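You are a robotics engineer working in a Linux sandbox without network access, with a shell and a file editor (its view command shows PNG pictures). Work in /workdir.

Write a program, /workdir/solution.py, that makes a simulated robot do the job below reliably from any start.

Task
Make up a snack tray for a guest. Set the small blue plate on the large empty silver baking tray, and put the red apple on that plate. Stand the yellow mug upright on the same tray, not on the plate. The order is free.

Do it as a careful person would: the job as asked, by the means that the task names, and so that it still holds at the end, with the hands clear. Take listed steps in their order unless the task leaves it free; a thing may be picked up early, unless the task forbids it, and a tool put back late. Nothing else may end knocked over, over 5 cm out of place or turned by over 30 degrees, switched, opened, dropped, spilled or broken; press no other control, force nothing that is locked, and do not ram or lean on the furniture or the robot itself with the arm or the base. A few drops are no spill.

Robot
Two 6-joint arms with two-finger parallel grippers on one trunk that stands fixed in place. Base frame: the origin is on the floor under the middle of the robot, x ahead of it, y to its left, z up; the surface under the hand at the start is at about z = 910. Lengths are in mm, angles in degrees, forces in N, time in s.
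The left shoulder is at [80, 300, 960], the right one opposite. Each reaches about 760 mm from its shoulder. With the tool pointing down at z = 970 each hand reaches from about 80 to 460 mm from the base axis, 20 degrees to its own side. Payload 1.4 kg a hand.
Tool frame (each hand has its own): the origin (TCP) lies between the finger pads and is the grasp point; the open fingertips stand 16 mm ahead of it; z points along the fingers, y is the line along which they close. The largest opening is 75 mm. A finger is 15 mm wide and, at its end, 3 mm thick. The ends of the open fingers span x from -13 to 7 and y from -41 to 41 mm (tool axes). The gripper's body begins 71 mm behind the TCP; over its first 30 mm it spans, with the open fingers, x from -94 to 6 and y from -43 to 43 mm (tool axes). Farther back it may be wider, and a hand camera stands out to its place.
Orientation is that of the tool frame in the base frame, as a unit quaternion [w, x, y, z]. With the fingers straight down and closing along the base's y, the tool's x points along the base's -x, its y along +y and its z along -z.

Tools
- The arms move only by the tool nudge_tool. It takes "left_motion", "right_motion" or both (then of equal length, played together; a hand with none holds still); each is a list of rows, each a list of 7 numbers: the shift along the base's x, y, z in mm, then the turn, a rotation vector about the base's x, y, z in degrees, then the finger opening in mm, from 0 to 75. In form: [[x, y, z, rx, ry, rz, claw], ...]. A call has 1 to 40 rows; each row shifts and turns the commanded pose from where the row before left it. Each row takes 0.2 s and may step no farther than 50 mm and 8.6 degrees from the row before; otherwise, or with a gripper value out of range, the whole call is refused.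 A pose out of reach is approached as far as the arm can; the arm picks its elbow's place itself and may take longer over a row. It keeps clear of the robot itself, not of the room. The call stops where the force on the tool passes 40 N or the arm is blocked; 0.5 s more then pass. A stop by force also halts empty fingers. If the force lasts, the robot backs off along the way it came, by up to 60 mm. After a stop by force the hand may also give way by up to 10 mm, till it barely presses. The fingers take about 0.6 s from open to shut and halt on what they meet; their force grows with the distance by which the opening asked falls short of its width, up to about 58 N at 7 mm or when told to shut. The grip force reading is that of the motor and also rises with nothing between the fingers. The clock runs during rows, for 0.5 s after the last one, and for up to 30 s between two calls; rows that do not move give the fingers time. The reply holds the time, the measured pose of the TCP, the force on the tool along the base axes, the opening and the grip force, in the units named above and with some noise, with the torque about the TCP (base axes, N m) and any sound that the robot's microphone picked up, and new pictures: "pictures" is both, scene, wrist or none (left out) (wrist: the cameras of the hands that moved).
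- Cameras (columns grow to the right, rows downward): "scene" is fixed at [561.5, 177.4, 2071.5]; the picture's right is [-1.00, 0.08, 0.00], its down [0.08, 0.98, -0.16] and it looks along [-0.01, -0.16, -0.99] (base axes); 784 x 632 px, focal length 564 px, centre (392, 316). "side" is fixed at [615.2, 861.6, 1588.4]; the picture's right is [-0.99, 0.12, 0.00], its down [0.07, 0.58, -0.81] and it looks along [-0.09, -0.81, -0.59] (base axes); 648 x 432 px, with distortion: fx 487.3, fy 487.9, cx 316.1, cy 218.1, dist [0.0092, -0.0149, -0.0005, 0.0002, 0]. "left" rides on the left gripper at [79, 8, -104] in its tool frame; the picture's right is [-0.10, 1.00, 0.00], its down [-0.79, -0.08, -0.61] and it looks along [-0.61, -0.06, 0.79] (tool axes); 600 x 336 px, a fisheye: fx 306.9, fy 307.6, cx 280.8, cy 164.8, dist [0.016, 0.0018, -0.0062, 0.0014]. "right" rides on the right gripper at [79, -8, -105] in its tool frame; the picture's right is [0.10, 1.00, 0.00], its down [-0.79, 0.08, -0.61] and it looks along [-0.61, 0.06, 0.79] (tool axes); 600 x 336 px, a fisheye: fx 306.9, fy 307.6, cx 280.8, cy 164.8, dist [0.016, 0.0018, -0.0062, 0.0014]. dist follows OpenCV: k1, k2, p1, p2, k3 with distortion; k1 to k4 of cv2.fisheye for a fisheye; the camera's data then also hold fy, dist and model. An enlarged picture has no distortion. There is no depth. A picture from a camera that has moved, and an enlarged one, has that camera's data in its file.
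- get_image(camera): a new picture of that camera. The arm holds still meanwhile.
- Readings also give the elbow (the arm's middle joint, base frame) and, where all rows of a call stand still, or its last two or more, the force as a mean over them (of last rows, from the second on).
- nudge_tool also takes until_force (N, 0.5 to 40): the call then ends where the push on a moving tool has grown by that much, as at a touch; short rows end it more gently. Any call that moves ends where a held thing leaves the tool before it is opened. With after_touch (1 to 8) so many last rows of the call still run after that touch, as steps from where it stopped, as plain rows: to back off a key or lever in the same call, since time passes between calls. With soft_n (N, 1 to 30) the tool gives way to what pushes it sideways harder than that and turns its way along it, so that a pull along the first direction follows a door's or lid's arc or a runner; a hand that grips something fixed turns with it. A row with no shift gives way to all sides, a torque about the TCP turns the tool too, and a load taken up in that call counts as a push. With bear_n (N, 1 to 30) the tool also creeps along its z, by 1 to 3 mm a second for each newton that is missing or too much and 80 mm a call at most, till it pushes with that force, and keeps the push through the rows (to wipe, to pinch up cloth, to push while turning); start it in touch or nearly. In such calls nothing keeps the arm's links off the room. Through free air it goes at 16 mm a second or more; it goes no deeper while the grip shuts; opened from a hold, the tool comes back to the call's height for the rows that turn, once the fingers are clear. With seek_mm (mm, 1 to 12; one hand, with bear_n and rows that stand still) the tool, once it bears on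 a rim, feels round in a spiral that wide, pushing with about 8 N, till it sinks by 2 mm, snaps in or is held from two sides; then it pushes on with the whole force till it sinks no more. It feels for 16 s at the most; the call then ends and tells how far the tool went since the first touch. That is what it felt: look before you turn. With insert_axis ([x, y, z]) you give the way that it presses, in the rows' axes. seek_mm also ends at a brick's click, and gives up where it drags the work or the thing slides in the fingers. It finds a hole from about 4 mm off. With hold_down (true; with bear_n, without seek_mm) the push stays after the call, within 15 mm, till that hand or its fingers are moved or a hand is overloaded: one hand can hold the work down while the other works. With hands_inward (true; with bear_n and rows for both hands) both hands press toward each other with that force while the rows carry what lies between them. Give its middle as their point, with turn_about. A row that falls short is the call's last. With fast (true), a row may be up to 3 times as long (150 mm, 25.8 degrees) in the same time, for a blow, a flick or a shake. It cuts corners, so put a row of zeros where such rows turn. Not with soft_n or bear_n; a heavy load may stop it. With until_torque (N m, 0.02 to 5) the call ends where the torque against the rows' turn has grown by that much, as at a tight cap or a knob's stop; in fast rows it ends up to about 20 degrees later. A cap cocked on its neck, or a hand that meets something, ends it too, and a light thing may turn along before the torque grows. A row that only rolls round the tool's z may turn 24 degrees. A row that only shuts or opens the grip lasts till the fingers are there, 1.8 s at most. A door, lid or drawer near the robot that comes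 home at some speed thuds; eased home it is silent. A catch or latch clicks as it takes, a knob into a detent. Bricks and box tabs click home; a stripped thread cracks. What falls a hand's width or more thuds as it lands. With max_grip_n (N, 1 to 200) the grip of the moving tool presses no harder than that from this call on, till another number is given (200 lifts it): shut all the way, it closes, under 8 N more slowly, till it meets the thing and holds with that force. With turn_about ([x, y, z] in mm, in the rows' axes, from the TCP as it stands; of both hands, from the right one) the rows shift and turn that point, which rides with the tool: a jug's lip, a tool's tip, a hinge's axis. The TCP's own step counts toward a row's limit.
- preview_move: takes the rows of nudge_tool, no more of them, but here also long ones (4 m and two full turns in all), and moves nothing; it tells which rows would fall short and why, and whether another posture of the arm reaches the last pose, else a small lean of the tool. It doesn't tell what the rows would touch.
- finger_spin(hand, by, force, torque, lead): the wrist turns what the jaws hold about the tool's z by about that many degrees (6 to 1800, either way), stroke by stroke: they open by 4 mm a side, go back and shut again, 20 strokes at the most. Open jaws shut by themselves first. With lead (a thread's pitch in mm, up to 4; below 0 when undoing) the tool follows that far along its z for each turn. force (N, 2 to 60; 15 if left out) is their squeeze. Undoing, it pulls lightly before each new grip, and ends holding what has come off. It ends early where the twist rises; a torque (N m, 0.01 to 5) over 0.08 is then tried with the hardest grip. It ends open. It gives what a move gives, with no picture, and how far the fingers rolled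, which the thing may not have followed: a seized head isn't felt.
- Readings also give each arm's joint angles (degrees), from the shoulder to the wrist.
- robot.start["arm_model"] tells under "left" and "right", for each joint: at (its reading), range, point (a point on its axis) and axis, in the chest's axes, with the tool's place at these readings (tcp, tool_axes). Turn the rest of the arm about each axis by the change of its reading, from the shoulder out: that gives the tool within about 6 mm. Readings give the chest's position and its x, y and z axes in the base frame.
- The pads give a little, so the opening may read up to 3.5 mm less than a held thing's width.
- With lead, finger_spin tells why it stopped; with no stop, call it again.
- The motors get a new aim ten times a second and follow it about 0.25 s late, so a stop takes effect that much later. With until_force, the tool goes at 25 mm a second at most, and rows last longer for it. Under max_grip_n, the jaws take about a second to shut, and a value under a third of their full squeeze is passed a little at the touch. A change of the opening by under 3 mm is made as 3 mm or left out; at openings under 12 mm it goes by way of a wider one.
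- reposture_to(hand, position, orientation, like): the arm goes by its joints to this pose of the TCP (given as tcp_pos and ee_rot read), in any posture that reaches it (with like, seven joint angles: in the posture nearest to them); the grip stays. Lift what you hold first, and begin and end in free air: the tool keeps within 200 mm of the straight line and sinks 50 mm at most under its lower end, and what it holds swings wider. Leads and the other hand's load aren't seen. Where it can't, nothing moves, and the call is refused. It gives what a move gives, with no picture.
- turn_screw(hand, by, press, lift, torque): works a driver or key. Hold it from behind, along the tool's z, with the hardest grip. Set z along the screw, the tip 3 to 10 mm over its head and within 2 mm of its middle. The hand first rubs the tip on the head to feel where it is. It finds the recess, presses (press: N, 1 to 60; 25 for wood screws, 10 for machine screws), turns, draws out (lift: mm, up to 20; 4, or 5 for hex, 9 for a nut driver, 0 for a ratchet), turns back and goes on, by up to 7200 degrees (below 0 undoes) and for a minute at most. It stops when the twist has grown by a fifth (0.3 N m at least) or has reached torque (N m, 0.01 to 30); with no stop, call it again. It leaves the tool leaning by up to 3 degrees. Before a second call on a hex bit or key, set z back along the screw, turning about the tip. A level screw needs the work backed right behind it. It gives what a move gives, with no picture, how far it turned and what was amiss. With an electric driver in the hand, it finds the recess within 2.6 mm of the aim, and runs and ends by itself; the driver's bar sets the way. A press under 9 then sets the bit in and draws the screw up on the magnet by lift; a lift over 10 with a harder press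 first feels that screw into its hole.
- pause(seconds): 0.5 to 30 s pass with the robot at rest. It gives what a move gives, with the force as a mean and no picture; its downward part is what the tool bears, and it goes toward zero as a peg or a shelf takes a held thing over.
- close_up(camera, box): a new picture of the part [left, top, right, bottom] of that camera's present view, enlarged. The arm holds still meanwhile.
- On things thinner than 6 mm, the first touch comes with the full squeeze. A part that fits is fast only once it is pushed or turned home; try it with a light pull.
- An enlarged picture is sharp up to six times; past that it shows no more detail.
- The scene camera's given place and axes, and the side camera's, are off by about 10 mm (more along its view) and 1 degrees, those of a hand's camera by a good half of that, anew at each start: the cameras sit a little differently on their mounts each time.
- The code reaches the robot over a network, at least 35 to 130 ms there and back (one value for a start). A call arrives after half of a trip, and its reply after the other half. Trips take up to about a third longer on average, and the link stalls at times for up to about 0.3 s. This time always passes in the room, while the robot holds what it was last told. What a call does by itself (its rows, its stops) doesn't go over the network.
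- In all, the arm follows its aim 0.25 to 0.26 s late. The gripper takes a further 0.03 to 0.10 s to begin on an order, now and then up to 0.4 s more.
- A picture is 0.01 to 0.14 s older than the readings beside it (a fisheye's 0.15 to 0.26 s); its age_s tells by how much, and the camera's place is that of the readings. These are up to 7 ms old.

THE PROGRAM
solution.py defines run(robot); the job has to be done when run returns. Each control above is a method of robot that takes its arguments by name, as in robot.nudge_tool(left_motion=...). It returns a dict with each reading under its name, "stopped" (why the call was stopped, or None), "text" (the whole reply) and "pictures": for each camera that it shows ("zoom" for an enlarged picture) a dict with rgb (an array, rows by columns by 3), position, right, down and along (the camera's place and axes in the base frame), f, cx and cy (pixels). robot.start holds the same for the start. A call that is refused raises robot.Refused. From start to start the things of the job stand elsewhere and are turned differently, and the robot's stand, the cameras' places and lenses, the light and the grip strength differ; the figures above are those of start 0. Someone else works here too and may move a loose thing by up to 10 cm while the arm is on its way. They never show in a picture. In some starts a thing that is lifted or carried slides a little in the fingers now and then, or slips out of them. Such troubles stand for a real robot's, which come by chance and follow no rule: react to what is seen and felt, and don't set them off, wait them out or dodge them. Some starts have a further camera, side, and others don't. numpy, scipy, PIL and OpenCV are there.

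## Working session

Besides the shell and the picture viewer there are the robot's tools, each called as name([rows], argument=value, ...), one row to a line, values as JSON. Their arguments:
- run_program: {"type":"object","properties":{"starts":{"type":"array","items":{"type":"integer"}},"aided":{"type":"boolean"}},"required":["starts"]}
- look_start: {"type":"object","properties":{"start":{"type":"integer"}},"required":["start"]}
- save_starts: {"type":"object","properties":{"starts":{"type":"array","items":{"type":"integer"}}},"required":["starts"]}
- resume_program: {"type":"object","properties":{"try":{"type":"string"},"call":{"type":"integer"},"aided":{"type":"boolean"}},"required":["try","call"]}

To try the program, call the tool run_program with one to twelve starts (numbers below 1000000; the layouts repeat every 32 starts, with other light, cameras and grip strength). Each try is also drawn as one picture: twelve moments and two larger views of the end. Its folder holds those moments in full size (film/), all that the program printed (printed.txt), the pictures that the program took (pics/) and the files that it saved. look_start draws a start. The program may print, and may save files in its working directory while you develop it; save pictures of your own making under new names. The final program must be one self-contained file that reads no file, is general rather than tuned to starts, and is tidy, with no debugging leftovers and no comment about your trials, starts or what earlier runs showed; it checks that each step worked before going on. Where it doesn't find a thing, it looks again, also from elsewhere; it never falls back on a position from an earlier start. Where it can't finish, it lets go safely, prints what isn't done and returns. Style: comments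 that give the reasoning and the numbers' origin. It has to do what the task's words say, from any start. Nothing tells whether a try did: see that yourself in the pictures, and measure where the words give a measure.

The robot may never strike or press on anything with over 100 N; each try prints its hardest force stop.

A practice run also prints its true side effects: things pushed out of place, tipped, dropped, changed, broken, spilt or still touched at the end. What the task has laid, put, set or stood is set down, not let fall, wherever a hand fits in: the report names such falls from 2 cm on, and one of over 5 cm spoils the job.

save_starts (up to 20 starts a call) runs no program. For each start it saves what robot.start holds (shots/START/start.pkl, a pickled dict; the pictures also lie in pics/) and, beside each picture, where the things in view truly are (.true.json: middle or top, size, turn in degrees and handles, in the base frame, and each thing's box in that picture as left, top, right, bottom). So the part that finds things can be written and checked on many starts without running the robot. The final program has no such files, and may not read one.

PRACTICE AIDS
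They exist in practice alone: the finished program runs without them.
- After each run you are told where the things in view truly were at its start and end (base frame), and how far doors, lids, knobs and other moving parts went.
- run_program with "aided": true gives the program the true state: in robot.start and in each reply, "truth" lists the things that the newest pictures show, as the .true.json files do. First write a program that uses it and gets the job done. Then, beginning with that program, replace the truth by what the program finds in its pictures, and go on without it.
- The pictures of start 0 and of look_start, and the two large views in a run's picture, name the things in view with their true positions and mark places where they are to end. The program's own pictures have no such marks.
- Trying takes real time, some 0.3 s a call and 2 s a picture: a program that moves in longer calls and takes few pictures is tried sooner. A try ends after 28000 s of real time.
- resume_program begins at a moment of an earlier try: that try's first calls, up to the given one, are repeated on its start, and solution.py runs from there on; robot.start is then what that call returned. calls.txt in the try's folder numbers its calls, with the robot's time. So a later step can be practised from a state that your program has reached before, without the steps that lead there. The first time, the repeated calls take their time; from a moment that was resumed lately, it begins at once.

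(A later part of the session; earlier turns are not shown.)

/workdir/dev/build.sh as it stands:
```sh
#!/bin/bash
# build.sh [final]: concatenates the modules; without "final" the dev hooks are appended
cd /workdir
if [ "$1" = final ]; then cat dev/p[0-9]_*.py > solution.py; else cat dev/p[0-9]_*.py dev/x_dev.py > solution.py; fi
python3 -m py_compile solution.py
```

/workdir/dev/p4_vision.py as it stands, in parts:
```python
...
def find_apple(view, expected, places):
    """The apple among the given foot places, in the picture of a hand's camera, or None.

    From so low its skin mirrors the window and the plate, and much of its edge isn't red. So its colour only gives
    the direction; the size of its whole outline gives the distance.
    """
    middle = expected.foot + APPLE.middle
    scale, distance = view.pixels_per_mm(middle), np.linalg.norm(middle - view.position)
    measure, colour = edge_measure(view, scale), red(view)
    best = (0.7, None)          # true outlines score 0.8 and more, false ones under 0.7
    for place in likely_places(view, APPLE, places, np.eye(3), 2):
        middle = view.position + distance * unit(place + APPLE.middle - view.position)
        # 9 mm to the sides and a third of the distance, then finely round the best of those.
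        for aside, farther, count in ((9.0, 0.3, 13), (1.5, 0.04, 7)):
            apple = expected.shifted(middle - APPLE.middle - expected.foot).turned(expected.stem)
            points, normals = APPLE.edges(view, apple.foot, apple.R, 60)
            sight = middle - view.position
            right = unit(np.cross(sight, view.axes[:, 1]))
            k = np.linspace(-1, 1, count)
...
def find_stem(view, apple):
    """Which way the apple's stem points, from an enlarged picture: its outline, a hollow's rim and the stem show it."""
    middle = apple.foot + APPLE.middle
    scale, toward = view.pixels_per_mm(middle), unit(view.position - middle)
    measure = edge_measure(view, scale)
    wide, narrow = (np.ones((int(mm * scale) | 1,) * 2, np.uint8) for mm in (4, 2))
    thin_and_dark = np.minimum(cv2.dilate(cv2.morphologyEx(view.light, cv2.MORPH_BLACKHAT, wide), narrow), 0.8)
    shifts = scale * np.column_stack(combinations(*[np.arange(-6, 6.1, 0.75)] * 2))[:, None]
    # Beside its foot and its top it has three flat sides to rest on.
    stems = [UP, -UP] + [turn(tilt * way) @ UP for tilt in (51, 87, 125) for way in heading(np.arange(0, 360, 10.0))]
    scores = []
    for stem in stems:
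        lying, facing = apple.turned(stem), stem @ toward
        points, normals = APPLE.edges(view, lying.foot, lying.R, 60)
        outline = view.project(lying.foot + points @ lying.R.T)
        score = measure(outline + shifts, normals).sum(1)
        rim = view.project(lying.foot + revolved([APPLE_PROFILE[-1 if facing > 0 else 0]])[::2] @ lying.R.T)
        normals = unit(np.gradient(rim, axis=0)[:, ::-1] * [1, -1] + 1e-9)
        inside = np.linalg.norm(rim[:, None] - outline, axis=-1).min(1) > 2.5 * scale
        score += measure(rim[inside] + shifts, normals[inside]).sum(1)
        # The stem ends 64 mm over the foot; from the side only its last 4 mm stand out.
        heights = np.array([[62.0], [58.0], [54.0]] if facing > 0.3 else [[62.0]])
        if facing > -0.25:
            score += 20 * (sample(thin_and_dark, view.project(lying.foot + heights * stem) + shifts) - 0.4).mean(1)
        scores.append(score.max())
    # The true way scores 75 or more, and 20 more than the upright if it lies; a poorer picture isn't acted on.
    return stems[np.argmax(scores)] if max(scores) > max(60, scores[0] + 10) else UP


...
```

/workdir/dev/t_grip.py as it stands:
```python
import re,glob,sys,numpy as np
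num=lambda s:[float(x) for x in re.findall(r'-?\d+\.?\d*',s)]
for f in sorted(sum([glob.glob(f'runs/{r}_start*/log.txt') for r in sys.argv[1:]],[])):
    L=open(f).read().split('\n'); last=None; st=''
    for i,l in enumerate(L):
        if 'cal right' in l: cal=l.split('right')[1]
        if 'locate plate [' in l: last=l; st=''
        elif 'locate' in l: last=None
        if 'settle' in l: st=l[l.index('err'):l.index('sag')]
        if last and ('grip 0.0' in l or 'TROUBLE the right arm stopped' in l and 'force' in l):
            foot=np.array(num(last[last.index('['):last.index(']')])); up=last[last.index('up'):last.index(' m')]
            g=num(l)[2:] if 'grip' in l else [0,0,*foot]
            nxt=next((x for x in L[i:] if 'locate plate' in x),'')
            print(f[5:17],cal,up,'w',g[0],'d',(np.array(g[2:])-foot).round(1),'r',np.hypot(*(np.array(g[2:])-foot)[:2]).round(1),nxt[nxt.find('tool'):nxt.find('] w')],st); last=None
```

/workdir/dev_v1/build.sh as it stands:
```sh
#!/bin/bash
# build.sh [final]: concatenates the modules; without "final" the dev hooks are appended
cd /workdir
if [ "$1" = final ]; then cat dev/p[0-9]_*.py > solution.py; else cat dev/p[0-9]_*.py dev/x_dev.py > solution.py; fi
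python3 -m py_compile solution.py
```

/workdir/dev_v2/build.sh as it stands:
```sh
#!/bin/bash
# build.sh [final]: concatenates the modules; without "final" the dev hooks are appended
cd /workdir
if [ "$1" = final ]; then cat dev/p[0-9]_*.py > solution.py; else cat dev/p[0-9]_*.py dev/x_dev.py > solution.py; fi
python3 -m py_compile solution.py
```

```bash
cd /workdir; python3 dev/t_grip.py 046 | cut -d']' -f2- | cut -c1-120; for s in 465 468 472 473 490 493 495; do echo == $s; grep -E "SURVEY|TROUBLE|SIDE|BERTH|CHANGED|DISAG" runs/046_start$s/log.txt | sed -E 's/tray \[[^|]*\|//; s/ m[01]\.[0-9]+//g; s/clutter.*//; s/ +/ /g' | cut -c1-130 | grep -B1 -A1 -E "TROUBLE|BERTH|CHANGED"; done
```

```text
 up [-3.7 -0.6] w 4.9 d [-64.2  26.3  18.9] r 69.4 tool [-6.6 30.4 62.1 
 up [ 1.  -5.2] w 3.3 d [-65.   18.2  25.2] r 67.5 tool [-4.1 32.3 61.2 
 up [1.9 1.5] w 5.2 d [-60.   29.9  24.8] r 67.0 tool [-2.6 31.9 61.4 
 up [-4.4  5.5] w 4.4 d [-63.5 -25.5  22.6] r 68.4  
 up [ 2.  -3.3] w 3.4 d [-63.8  17.8  26.4] r 66.2 tool [-3.7 32.6 60.8 
 up [1.5 5. ] w 4.3 d [-60.5  30.   27.3] r 67.5 tool [-7.8 29.8 61.4 err [1.1 1.  3.5] [-0.3 -0.5  0.1] 
 up [ 0.4 -3.8] w 5.1 d [-66.   14.7  23.7] r 67.6 tool [-2.6 31.7 64.7 err [-4.2  0.  -3.2] [ 0.3  0.9 -0.1] 
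 up [-0.9  3.1] w 5.3 d [-69.3   2.9  20.7] r 69.4 tool [-4.2 31.4 62.2 
 up [-5.4 -0.8] w 3.4 d [-69.   17.9  17.2] r 71.3 tool [-7.7 30.7 61.4 
 up [-5.7 -1.9] w 3.4 d [-70.6   4.2  13.4] r 70.7 tool [-7.8 31.7 59.9 
 up [-1.3  0.6] w 4.2 d [-68.6   0.6  21.2] r 68.6 tool [-1.3 33.  62.  
 up [0.  0.5] w 3.5 d [-61.6  26.8  25. ] r 67.2 tool [-4.8 32.2 61.5 
 up [-0.9  0.8] w 3.4 d [-58.2  34.6  22.1] r 67.7 tool [-8.8 31.  59.5 
== 465
77 v10 SURVEY plate [606.2 31.1 914. ] | mug [560.2 389.4 910. ] h25 | apple [701.8 260.6 910. ] 
89 v11 CHANGED plate [606.2 31.1 914. ] | mug [560.2 389.4 910. ] h25 | apple [739.5 280.4 910. ]
92 offset [-40.9 10. 0. ] DISAGREES
92 TROUBLE the apple is not seen where it was
97 v13 SURVEY plate [606.1 31.1 914. ] | mug [560.2 389.5 910. ] h25 | apple [769.9 296.7 910. ] 
== 468
12 v0 SURVEY plate [ 530.9 -265.8 924. ] | mug [450.9 460.1 910. ] h-105 | apple [593.6 334.2 910. ] 
36 TROUBLE the plate is not seen where it was
44 v5 SURVEY plate [ 486.3 -303.5 924. ] | mug [451.2 459.8 910. ] h-105 | apple [593.6 334.3 910. ] 
57 offset [ 60.2 -10.6 9.4] DISAGREES
57 TROUBLE the plate is not seen where it was
65 v7 SURVEY plate [ 487.4 -300.5 924. ] | mug [451. 459.9 910. ] h-105 | apple [593.6 334.2 910. ] 
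== 472
141 v21 SURVEY plate [656. 88.7 914. ] | mug [413.8 314.6 910. ] h15 | apple [664. 84.3 919. ] 
168 TROUBLE the left arm stopped: stopped in row 5 (left hand): the held thing left the tool; the commanded pose is now the measur
173 v26 SURVEY plate [656. 88.7 914. ] | mug [404.1 339.9 910. ] h20 | apple [664.1 84.2 919. ] 
== 473
11 v0 SURVEY plate [ 489.1 -404. 924. ] | mug [525.1 219.8 910. ] h-155 | apple [661.6 308.6 910. ] 
47 TROUBLE the right arm stopped: stopped in row 9 (right hand): the held thing left the tool; the commanded pose is now the measu
55 v6 SURVEY plate [ 504.3 -335.4 924. ] | mug [525.2 219.7 910. ] h-155 | apple [661.7 308.7 910. ] 
== 490
11 v0 SURVEY plate [ 504.4 -346.4 924. ] | mug [454.5 402.4 910. ] h125 | apple [617.8 401.9 910. ] 
27 TROUBLE the plate is not seen where it was
35 v3 SURVEY plate [ 553.8 -300.2 924. ] | mug [454.4 402.4 910. ] h125 | apple [617.9 401.9 910. ] 
== 493
11 v0 SURVEY plate [ 511. -411.4 924. ] | mug [435.4 378.7 910. ] h65 | apple [621.6 371.6 910. ] 
31 TROUBLE the plate is not seen where it was
39 v4 SURVEY plate [ 570.5 -479.5 924. ] | mug [435.4 378.5 910. ] h65 | apple [621.6 371.7 910. ] 
== 495
8 v0 SURVEY plate [ 435.1 -428.4 924. ] | mug [405.1 212. 910. ] h-95 | apple [578.7 237.6 910. ] 
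25 TROUBLE the plate is not seen where it was
34 v3 SURVEY plate [ 493.9 -504.3 924. ] | mug [405. 211.9 910. ] h-95 | apple [578.8 237.6 910. ] 
```

```bash
cd /workdir; python3 - <<'E'
def sub(f,old,new):
    s=open(f).read(); assert s.count(old)==1,(f,old); open(f,'w').write(s.replace(old,new))
sub('dev/p4_vision.py',"    best = (0.7, None)          # true outlines score 0.8 and more, false ones under 0.7\n",
    "    best = (0.7, None)          # a point on an edge scores about 1, and most of the outline has to lie on one\n")
sub('dev/p4_vision.py',"    # The true way scores 75 or more, and 20 more than the upright if it lies; a poorer picture isn't acted on.\n",
    "    # The outline's 60 points score about 1 each on an edge. A poorer fit isn't acted on, nor a lead of under 10.\n")
E
dev/build.sh final; awk 'length>120{print FILENAME": "FNR": "length}' solution.py; wc solution.py
python3 - <<'E'
import ast,re,collections
src=open('/workdir/solution.py').read(); t=ast.parse(src)
loads=collections.Counter([n.id for n in ast.walk(t) if isinstance(n,ast.Name) and isinstance(n.ctx,ast.Load)]+[n.attr for n in ast.walk(t) if isinstance(n,ast.Attribute) and isinstance(n.ctx,ast.Load)])
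for n in ast.walk(t):
    if isinstance(n,(ast.FunctionDef,ast.ClassDef)) and not loads[n.name] and not n.name.startswith('__'): print('unused def',n.name)
    if isinstance(n,ast.Attribute) and isinstance(n.ctx,ast.Store) and not loads[n.attr]: print('unused attr',n.attr)
    if isinstance(n,ast.FunctionDef):
        l={x.id for x in ast.walk(n) if isinstance(x,ast.Name) and isinstance(x.ctx,ast.Load)}
        for x in ast.walk(n):
            if isinstance(x,ast.Name) and isinstance(x.ctx,ast.Store) and x.id not in l and x.id!='_': print('unused local',n.name,x.id)
        for a in n.args.args:
            if a.arg not in l and a.arg!='self': print('unused arg',n.name,a.arg)
for n in t.body:
    if isinstance(n,ast.Assign) and not loads[n.targets[0].id]: print('unused const',n.targets[0].id)
print([l.strip()[:100] for l in src.split('\n') if re.search(r'\b(trial|tries|tried|runs?|start \d|practice|test|debug|truth|open\()',l) and '#' in l])
E
grep -n "open(\|print(\|import " solution.py; cp solution.py dev/final_v6.py
```

```text
 1648 12111 88794 solution.py
['# The mug is wider than the fingers open, so they pinch its wall where it runs along their tilt, wit']
10:import cv2
11:import numpy as np
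12:from scipy import ndimage, optimize
13:from scipy.spatial.transform import Rotation
1593:                print("While backing off:", trouble)
1630:                print("Looking again:", trouble)
1642:        print("Giving up:", trouble)
1648:    print("Not done: " + "; ".join(missing) + "." if missing else "The snack tray is made up.")
```

run_program(starts=[474,475,476,477,478,479,480,481,482,483,484,485])

```text
start 474: the program ran to its end; ended at 214 s after 143 calls; force stops 0; side effects: none; picture: runs/047_start474/film.png
truly, at the start (base frame, mm): small plate middle [532.0, -346.0, 934.0], turned -177.0 degrees; baking tray middle [595.0, 113.0, 919.0], turned 9.0 degrees; eating apple middle [694.0, 374.0, 940.0], turned -159.0 degrees; mug middle [458.0, 370.0, 956.0], turned -76.0 degrees; granite worktop saver middle [580.0, -300.0, 917.0], turned -178.0 degrees; crockery cupboard left door middle [394.0, 362.0, 498.0], turned to 0.0 degrees (shut 0.0, open 100.0); teapot lid middle [628.0, -695.0, 1037.0], turned -180.0 degrees; teapot middle [622.0, -698.0, 969.0], turned -152.0 degrees
truly, at the end (base frame, mm): small plate middle [626.0, 139.0, 924.0], turned -148.0 degrees; baking tray middle [595.0, 113.0, 919.0], turned 9.0 degrees; eating apple middle [630.0, 140.0, 949.0], turned 158.0 degrees; mug middle [492.0, 68.0, 960.0], turned -106.0 degrees; granite worktop saver middle [580.0, -300.0, 917.0], turned -178.0 degrees
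truly, parts that move: crockery cupboard left door turns from 0 (shut) to 100 (open) degrees: 0 at the start, 0 to 0 on the way, 0 at the end
The snack tray is made up.

start 475: the program ran to its end; ended at 210 s after 134 calls; force stops 0; side effects: none; picture: runs/047_start475/film.png
truly, at the start (base frame, mm): small plate middle [534.0, -485.0, 934.0], turned -18.0 degrees; baking tray middle [533.0, -70.0, 919.0], turned -4.0 degrees; eating apple middle [646.0, 277.0, 940.0], turned -9.0 degrees; mug middle [520.0, 187.0, 956.0], turned -132.0 degrees; granite worktop saver middle [580.0, -450.0, 917.0], turned -178.0 degrees; crockery cupboard left door middle [394.0, 212.0, 498.0], turned to 0.0 degrees (shut 0.0, open 100.0); sink cupboard left door middle [132.0, -662.0, 498.0], turned to 0.0 degrees (shut 0.0, open 84.0); teapot middle [622.0, -848.0, 969.0], turned -152.0 degrees
truly, at the end (base frame, mm): small plate middle [569.0, -53.0, 924.0], turned 16.0 degrees; baking tray middle [533.0, -70.0, 919.0], turned -4.0 degrees; eating apple middle [563.0, -46.0, 949.0], turned -48.0 degrees; mug middle [404.0, -82.0, 960.0], turned -151.0 degrees; granite worktop saver middle [580.0, -450.0, 917.0], turned -178.0 degrees
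truly, parts that move: crockery cupboard left door turns from 0 (shut) to 100 (open) degrees: 0 at the start, 0 to 0 on the way, 0 at the end; sink cupboard left door turns from 0 (shut) to 84 (open) degrees: 0 at the start, 0 to 0 on the way, 0 at the end
The snack tray is made up.

start 476: the program ran to its end; ended at 307 s after 190 calls; force stops 0; side effects: none; picture: runs/047_start476/film.png
truly, at the start (base frame, mm): small plate middle [574.0, -417.0, 934.0], turned -13.0 degrees; baking tray middle [595.0, 44.0, 919.0], turned -168.0 degrees; eating apple middle [619.0, 273.0, 940.0], turned 64.0 degrees; mug middle [469.0, 322.0, 956.0], turned -151.0 degrees; granite worktop saver middle [580.0, -400.0, 917.0], turned -178.0 degrees; wrapped biscuit middle [663.0, -268.0, 937.0], turned -160.0 degrees; wrapped biscuit middle [665.0, -265.0, 928.0], turned -120.0 degrees; crockery cupboard left door middle [394.0, 262.0, 498.0], turned to 0.0 degrees (shut 0.0, open 100.0); crockery cupboard right door middle [394.0, -254.0, 498.0], turned to 0.0 degrees (shut 0.0, open 88.0)
truly, at the end (base frame, mm): small plate middle [635.0, 75.0, 924.0], turned -10.0 degrees; baking tray middle [595.0, 44.0, 919.0], turned -168.0 degrees; eating apple middle [630.0, 71.0, 949.0], turned 5.0 degrees; mug middle [465.0, 72.0, 960.0], turned 152.0 degrees; granite worktop saver middle [580.0, -400.0, 917.0], turned -178.0 degrees
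truly, parts that move: crockery cupboard left door turns from 0 (shut) to 100 (open) degrees: 0 at the start, 0 to 0 on the way, 0 at the end; crockery cupboard right door turns from 0 (shut) to 88 (open) degrees: 0 at the start, 0 to 0 on the way, 0 at the end
Looking again: the left arm stopped: stopped in row 8 (left hand): the held thing left the tool; the commanded pose is now the measured one
Looking again: the left arm stopped: stopped in row 9 (left hand): the held thing left the tool; the commanded pose is now the measured one
The snack tray is made up.

start 477: the program ran to its end; ended at 192 s after 138 calls; force stops 0; side effects: none; picture: runs/047_start477/film.png
truly, at the start (base frame, mm): small plate middle [508.0, -303.0, 934.0], turned -116.0 degrees; baking tray middle [580.0, 20.0, 919.0], turned -180.0 degrees; eating apple middle [612.0, 216.0, 940.0], turned -95.0 degrees; mug middle [522.0, 408.0, 956.0], turned 106.0 degrees; granite worktop saver middle [580.0, -400.0, 917.0], turned -178.0 degrees; wrapped biscuit middle [663.0, -268.0, 937.0], turned -160.0 degrees; wrapped biscuit middle [665.0, -265.0, 928.0], turned -120.0 degrees; crockery cupboard left door middle [394.0, 262.0, 498.0], turned to 0.0 degrees (shut 0.0, open 100.0); crockery cupboard right door middle [394.0, -254.0, 498.0], turned to 0.0 degrees (shut 0.0, open 88.0)
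truly, at the end (base frame, mm): small plate middle [616.0, 45.0, 924.0], turned -97.0 degrees; baking tray middle [580.0, 20.0, 919.0], turned 180.0 degrees; eating apple middle [620.0, 40.0, 949.0], turned -107.0 degrees; mug middle [479.0, 82.0, 960.0], turned 62.0 degrees; granite worktop saver middle [580.0, -400.0, 917.0], turned -178.0 degrees
truly, parts that move: crockery cupboard left door turns from 0 (shut) to 100 (open) degrees: 0 at the start, 0 to 0 on the way, 0 at the end; crockery cupboard right door turns from 0 (shut) to 88 (open) degrees: 0 at the start, 0 to 0 on the way, 0 at the end
The snack tray is made up.

start 478: the program ran to its end; ended at 241 s after 158 calls; force stops 0; side effects: mug tipped; picture: runs/047_start478/film.png
truly, at the start (base frame, mm): small plate middle [520.0, -295.0, 934.0], turned -156.0 degrees; baking tray middle [579.0, 26.0, 919.0], turned -12.0 degrees; eating apple middle [634.0, 269.0, 940.0], turned -34.0 degrees; mug middle [425.0, 279.0, 956.0], turned 160.0 degrees; granite worktop saver middle [580.0, -400.0, 917.0], turned -178.0 degrees; wrapped biscuit middle [663.0, -268.0, 937.0], turned -160.0 degrees; wrapped biscuit middle [665.0, -265.0, 928.0], turned -120.0 degrees; crockery cupboard right door middle [394.0, -254.0, 498.0], turned to 0.0 degrees (shut 0.0, open 88.0); crockery cupboard left door middle [394.0, 262.0, 498.0], turned to 0.0 degrees (shut 0.0, open 100.0)
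truly, at the end (base frame, mm): small plate middle [616.0, 49.0, 924.0], turned -127.0 degrees; baking tray middle [579.0, 26.0, 919.0], turned -12.0 degrees; eating apple middle [628.0, 46.0, 949.0], turned -24.0 degrees; mug middle [430.0, 276.0, 940.0], turned 168.0 degrees; granite worktop saver middle [580.0, -400.0, 917.0], turned -178.0 degrees
truly, parts that move: crockery cupboard right door turns from 0 (shut) to 88 (open) degrees: 0 at the start, 0 to 0 on the way, 0 at the end; crockery cupboard left door turns from 0 (shut) to 100 (open) degrees: 0 at the start, 0 to 0 on the way, 0 at the end
Looking again: the left arm stopped: stopped in row 10 (left hand): the held thing left the tool; the commanded pose is now the measured one
Not done: the mug does not stand on the tray.

start 479: the program ran to its end; ended at 214 s after 145 calls; force stops 0; side effects: none; picture: runs/047_start479/film.png
truly, at the start (base frame, mm): small plate middle [505.0, -286.0, 934.0], turned 19.0 degrees; baking tray middle [626.0, 28.0, 919.0], turned 11.0 degrees; eating apple middle [646.0, 348.0, 940.0], turned 117.0 degrees; mug middle [509.0, 355.0, 956.0], turned -36.0 degrees; granite worktop saver middle [580.0, -400.0, 917.0], turned -178.0 degrees; wrapped biscuit middle [663.0, -268.0, 937.0], turned -160.0 degrees; wrapped biscuit middle [665.0, -265.0, 928.0], turned -120.0 degrees; crockery cupboard right door middle [394.0, -254.0, 498.0], turned to 0.0 degrees (shut 0.0, open 88.0); crockery cupboard left door middle [394.0, 262.0, 498.0], turned to 0.0 degrees (shut 0.0, open 100.0)
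truly, at the end (base frame, mm): small plate middle [662.0, 61.0, 924.0], turned 42.0 degrees; baking tray middle [626.0, 28.0, 919.0], turned 11.0 degrees; eating apple middle [659.0, 60.0, 949.0], turned 72.0 degrees; mug middle [530.0, 12.0, 960.0], turned -24.0 degrees; granite worktop saver middle [580.0, -400.0, 917.0], turned -178.0 degrees
truly, parts that move: crockery cupboard right door turns from 0 (shut) to 88 (open) degrees: 0 at the start, 0 to 0 on the way, 0 at the end; crockery cupboard left door turns from 0 (shut) to 100 (open) degrees: 0 at the start, 0 to 0 on the way, 0 at the end
Looking again: the mug is not seen where it was
The snack tray is made up.

start 480: the program ran to its end; ended at 201 s after 137 calls; force stops 0; side effects: none; picture: runs/047_start480/film.png
truly, at the start (base frame, mm): small plate middle [557.0, -352.0, 934.0], turned -14.0 degrees; baking tray middle [639.0, 119.0, 919.0], turned -179.0 degrees; eating apple middle [569.0, 369.0, 940.0], turned -100.0 degrees; mug middle [449.0, 415.0, 956.0], turned 161.0 degrees; granite worktop saver middle [530.0, -350.0, 917.0], turned -178.0 degrees; teapot lid middle [578.0, -745.0, 1037.0], turned -180.0 degrees; lettuce heart middle [728.0, 420.0, 933.0], turned -180.0 degrees; teapot middle [572.0, -748.0, 969.0], turned -152.0 degrees
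truly, at the end (base frame, mm): small plate middle [661.0, 145.0, 924.0], turned 28.0 degrees; baking tray middle [639.0, 119.0, 919.0], turned -179.0 degrees; eating apple middle [668.0, 137.0, 949.0], turned -130.0 degrees; mug middle [526.0, 83.0, 960.0], turned 112.0 degrees; granite worktop saver middle [530.0, -350.0, 917.0], turned -178.0 degrees
The snack tray is made up.

start 481: the program ran to its end; ended at 193 s after 138 calls; force stops 0; side effects: none; picture: runs/047_start481/film.png
truly, at the start (base frame, mm): small plate middle [517.0, -316.0, 934.0], turned -127.0 degrees; baking tray middle [533.0, 83.0, 919.0], turned -6.0 degrees; eating apple middle [651.0, 392.0, 940.0], turned 123.0 degrees; mug middle [477.0, 426.0, 956.0], turned -99.0 degrees; granite worktop saver middle [580.0, -300.0, 917.0], turned -178.0 degrees; wrapped biscuit middle [663.0, -168.0, 937.0], turned -160.0 degrees; wrapped biscuit middle [665.0, -165.0, 928.0], turned -120.0 degrees; crockery cupboard left door middle [394.0, 362.0, 498.0], turned to 0.0 degrees (shut 0.0, open 100.0); crockery cupboard right door middle [394.0, -154.0, 498.0], turned to 0.0 degrees (shut 0.0, open 88.0)
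truly, at the end (base frame, mm): small plate middle [574.0, 104.0, 924.0], turned -81.0 degrees; baking tray middle [533.0, 83.0, 919.0], turned -6.0 degrees; eating apple middle [584.0, 97.0, 949.0], turned 74.0 degrees; mug middle [409.0, 58.0, 960.0], turned -159.0 degrees; granite worktop saver middle [580.0, -300.0, 917.0], turned -178.0 degrees
truly, parts that move: crockery cupboard left door turns from 0 (shut) to 100 (open) degrees: 0 at the start, 0 to 0 on the way, 0 at the end; crockery cupboard right door turns from 0 (shut) to 88 (open) degrees: 0 at the start, 0 to 0 on the way, 0 at the end
The snack tray is made up.

start 482: the program ran to its end; ended at 212 s after 135 calls; force stops 0; side effects: none; picture: runs/047_start482/film.png
truly, at the start (base frame, mm): small plate middle [571.0, -424.0, 934.0], turned -117.0 degrees; baking tray middle [580.0, 20.0, 919.0], turned -180.0 degrees; eating apple middle [713.0, 282.0, 940.0], turned 2.0 degrees; mug middle [458.0, 321.0, 956.0], turned -90.0 degrees; granite worktop saver middle [580.0, -400.0, 917.0], turned -178.0 degrees; crockery cupboard left door middle [394.0, 262.0, 498.0], turned to 0.0 degrees (shut 0.0, open 100.0); sink cupboard left door middle [132.0, -612.0, 498.0], turned to 0.0 degrees (shut 0.0, open 84.0)
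truly, at the end (base frame, mm): small plate middle [604.0, 42.0, 924.0], turned -86.0 degrees; baking tray middle [580.0, 20.0, 919.0], turned -180.0 degrees; eating apple middle [609.0, 39.0, 949.0], turned -23.0 degrees; mug middle [460.0, -47.0, 960.0], turned -136.0 degrees; granite worktop saver middle [580.0, -400.0, 917.0], turned -178.0 degrees
truly, parts that move: crockery cupboard left door turns from 0 (shut) to 100 (open) degrees: 0 at the start, 0 to 0 on the way, 0 at the end; sink cupboard left door turns from 0 (shut) to 84 (open) degrees: 0 at the start, 0 to 0 on the way, 0 at the end
The snack tray is made up.

start 483: the program ran to its end; ended at 235 s after 155 calls; force stops 0; side effects: none; picture: runs/047_start483/film.png
truly, at the start (base frame, mm): small plate middle [511.0, -333.0, 934.0], turned 89.0 degrees; baking tray middle [544.0, 107.0, 919.0], turned -167.0 degrees; eating apple middle [642.0, 465.0, 940.0], turned -62.0 degrees; mug middle [433.0, 380.0, 956.0], turned -133.0 degrees; granite worktop saver middle [580.0, -300.0, 917.0], turned -178.0 degrees; crockery cupboard left door middle [394.0, 362.0, 498.0], turned to 0.0 degrees (shut 0.0, open 100.0); teapot lid middle [628.0, -695.0, 1037.0], turned -180.0 degrees; teapot middle [622.0, -698.0, 969.0], turned -152.0 degrees
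truly, at the end (base frame, mm): small plate middle [591.0, 134.0, 924.0], turned 118.0 degrees; baking tray middle [544.0, 107.0, 919.0], turned -167.0 degrees; eating apple middle [601.0, 131.0, 949.0], turned -95.0 degrees; mug middle [436.0, 57.0, 960.0], turned 176.0 degrees; granite worktop saver middle [580.0, -300.0, 917.0], turned -178.0 degrees
truly, parts that move: crockery cupboard left door turns from 0 (shut) to 100 (open) degrees: 0 at the start, 0 to 0 on the way, 0 at the end
Looking again: the left arm stopped: stopped in row 6 (left hand): the held thing left the tool; the commanded pose is now the measured one
The snack tray is made up.

start 484: the program ran to its end; ended at 207 s after 146 calls; force stops 0; side effects: none; picture: runs/047_start484/film.png
truly, at the start (base frame, mm): small plate middle [580.0, -427.0, 934.0], turned -141.0 degrees; baking tray middle [565.0, 60.0, 919.0], turned -1.0 degrees; eating apple middle [668.0, 354.0, 940.0], turned 100.0 degrees; mug middle [554.0, 283.0, 956.0], turned 85.0 degrees; granite worktop saver middle [580.0, -400.0, 917.0], turned -178.0 degrees; wrapped biscuit middle [663.0, -268.0, 937.0], turned -160.0 degrees; wrapped biscuit middle [665.0, -265.0, 928.0], turned -120.0 degrees; crockery cupboard left door middle [394.0, 262.0, 498.0], turned to 0.0 degrees (shut 0.0, open 100.0); crockery cupboard right door middle [394.0, -254.0, 498.0], turned to 0.0 degrees (shut 0.0, open 88.0)
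truly, at the end (base frame, mm): small plate middle [604.0, 73.0, 924.0], turned -79.0 degrees; baking tray middle [565.0, 60.0, 919.0], turned -1.0 degrees; eating apple middle [612.0, 76.0, 949.0], turned 73.0 degrees; mug middle [464.0, 40.0, 960.0], turned 58.0 degrees; granite worktop saver middle [580.0, -400.0, 917.0], turned -178.0 degrees
truly, parts that move: crockery cupboard left door turns from 0 (shut) to 100 (open) degrees: 0 at the start, 0 to 0 on the way, 0 at the end; crockery cupboard right door turns from 0 (shut) to 88 (open) degrees: 0 at the start, 0 to 0 on the way, 0 at the end
The snack tray is made up.

start 485: the program ran to its end; ended at 215 s after 140 calls; force stops 0; side effects: none; picture: runs/047_start485/film.png
truly, at the start (base frame, mm): small plate middle [514.0, -345.0, 934.0], turned -165.0 degrees; baking tray middle [574.0, 45.0, 919.0], turned -93.0 degrees; eating apple middle [637.0, 393.0, 940.0], turned -114.0 degrees; mug middle [507.0, 353.0, 956.0], turned 150.0 degrees; granite worktop saver middle [580.0, -400.0, 917.0], turned -178.0 degrees; crockery cupboard left door middle [394.0, 262.0, 498.0], turned to 0.0 degrees (shut 0.0, open 100.0); sink cupboard left door middle [132.0, -612.0, 498.0], turned to 0.0 degrees (shut 0.0, open 84.0); wrapped biscuit middle [663.0, -268.0, 937.0], turned -160.0 degrees; wrapped biscuit middle [665.0, -265.0, 928.0], turned -120.0 degrees
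truly, at the end (base frame, mm): small plate middle [601.0, 128.0, 924.0], turned -121.0 degrees; baking tray middle [574.0, 45.0, 919.0], turned -93.0 degrees; eating apple middle [603.0, 123.0, 949.0], turned -141.0 degrees; mug middle [516.0, 25.0, 960.0], turned 100.0 degrees; granite worktop saver middle [580.0, -400.0, 917.0], turned -178.0 degrees
truly, parts that move: crockery cupboard left door turns from 0 (shut) to 100 (open) degrees: 0 at the start, 0 to 0 on the way, 0 at the end; sink cupboard left door turns from 0 (shut) to 84 (open) degrees: 0 at the start, 0 to 0 on the way, 0 at the end
The snack tray is made up.
```

```bash
cd /workdir; cmp solution.py dev/final_v6.py; ls runs/047_start478 runs/047_start478/film; ls runs/047_start478/pics | grep png | tr '\n' ' ' | cut -c1-1500; echo; awk '{print}' runs/047_start478/calls.txt | cut -c1-110 | sed -n 100,140p
```

```text
runs/047_start478:
calls.txt
film
film.png
pics
printed.txt
solution.py

runs/047_start478/film:
00_0s.png
01_22s.png
02_44s.png
03_56s.png
04_79s.png
05_95s.png
06_114s.png
07_131s.png
08_156s.png
09_190s.png
10_221s.png
11_241s.png
000_left.png 000_right.png 000_scene.png 000_side.png 002_left.png 004_left.png 007_right.png 009_right.png 011_scene.png 012_zoom.png 015_scene.png 016_right.png 018_right.png 022_right.png 024_right.png 032_right.png 035_right.png 038_right.png 039_scene.png 041_right.png 043_scene.png 063_scene.png 064_zoom.png 067_scene.png 068_left.png 071_left.png 075_left.png 087_left.png 094_scene.png 095_side.png 098_scene.png 099_left.png 101_scene.png 102_left.png 105_scene.png 106_left.png 109_scene.png 110_right.png 112_scene.png 113_right.png 115_scene.png 116_right.png 118_zoom.png 121_scene.png 122_left.png 125_left.png 128_left.png 131_left.png 140_left.png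 142_left.png 143_scene.png 145_left.png 146_scene.png 159_scene.png 160_side.png 162_scene.png 163_left.png 165_scene.png 166_left.png 168_scene.png 169_left.png 172_scene.png 173_right.png 175_scene.png 176_right.png 178_scene.png 179_right.png 181_zoom.png 

100 155.8 s nudge_tool
101 155.8 s get_image
102 157.9 s nudge_tool
103 166.3 s nudge_tool
104 167.1 s nudge_tool
105 168.4 s nudge_tool
106 169.1 s nudge_tool
107 169.9 s nudge_tool
108 171.0 s nudge_tool
109 171.8 s nudge_tool
110 172.6 s nudge_tool
111 173.5 s nudge_tool
112 174.7 s nudge_tool
113 175.4 s nudge_tool
114 176.8 s nudge_tool
115 177.6 s nudge_tool
116 178.7 s nudge_tool
117 179.7 s nudge_tool
118 180.4 s nudge_tool
119 183.6 s nudge_tool
120 184.4 s nudge_tool
121 184.6 s get_image
122 188.6 s nudge_tool
123 189.3 s nudge_tool
124 189.6 s get_image
125 192.2 s nudge_tool
126 192.9 s nudge_tool
127 193.7 s nudge_tool
128 194.5 s nudge_tool
129 195.2 s nudge_tool
130 196.0 s nudge_tool
131 196.7 s nudge_tool
132 197.9 s nudge_tool
133 199.0 s nudge_tool
134 200.8 s nudge_tool
135 205.4 s nudge_tool
136 205.4 s get_image
137 207.2 s get_image
138 210.4 s nudge_tool
139 210.5 s get_image
140 212.4 s nudge_tool
```

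View /workdir/runs/047_start478/film.png

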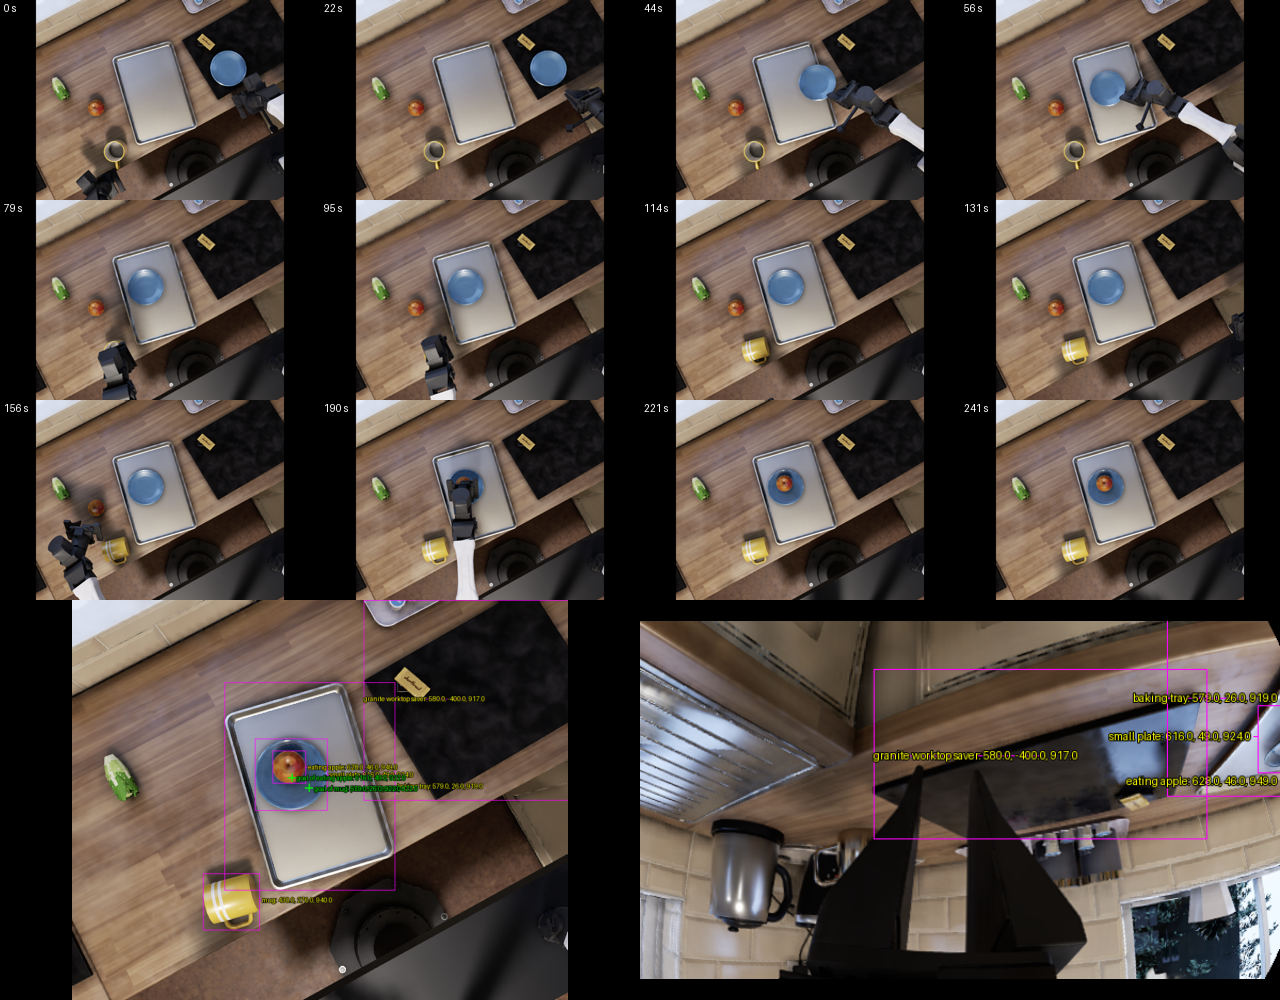

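```bash
cd /workdir && cmp solution.py dev/final_v6.py && echo same && ls runs/047_start478 runs/047_start478/pics | head -120 && cat runs/047_start478/printed.txt
```

```text
same
runs/047_start478:
calls.txt
film
film.png
pics
printed.txt
solution.py

runs/047_start478/pics:
000_left.json
000_left.png
000_right.json
000_right.png
000_scene.json
000_scene.png
000_side.json
000_side.png
002_left.json
002_left.png
004_left.json
004_left.png
007_right.json
007_right.png
009_right.json
009_right.png
011_scene.json
011_scene.png
012_zoom.json
012_zoom.png
015_scene.json
015_scene.png
016_right.json
016_right.png
018_right.json
018_right.png
022_right.json
022_right.png
024_right.json
024_right.png
032_right.json
032_right.png
035_right.json
035_right.png
038_right.json
038_right.png
039_scene.json
039_scene.png
041_right.json
041_right.png
043_scene.json
043_scene.png
063_scene.json
063_scene.png
064_zoom.json
064_zoom.png
067_scene.json
067_scene.png
068_left.json
068_left.png
071_left.json
071_left.png
075_left.json
075_left.png
087_left.json
087_left.png
094_scene.json
094_scene.png
095_side.json
095_side.png
098_scene.json
098_scene.png
099_left.json
099_left.png
101_scene.json
101_scene.png
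102_left.json
102_left.png
105_scene.json
105_scene.png
106_left.json
106_left.png
109_scene.json
109_scene.png
110_right.json
110_right.png
112_scene.json
112_scene.png
113_right.json
113_right.png
115_scene.json
115_scene.png
116_right.json
116_right.png
118_zoom.json
118_zoom.png
121_scene.json
121_scene.png
122_left.json
122_left.png
125_left.json
125_left.png
128_left.json
128_left.png
131_left.json
131_left.png
140_left.json
140_left.png
142_left.json
142_left.png
143_scene.json
143_scene.png
145_left.json
145_left.png
146_scene.json
146_scene.png
159_scene.json
159_scene.png
160_side.json
160_side.png
162_scene.json
Looking again: the left arm stopped: stopped in row 10 (left hand): the held thing left the tool; the commanded pose is now the measured one
Not done: the mug does not stand on the tray.
```

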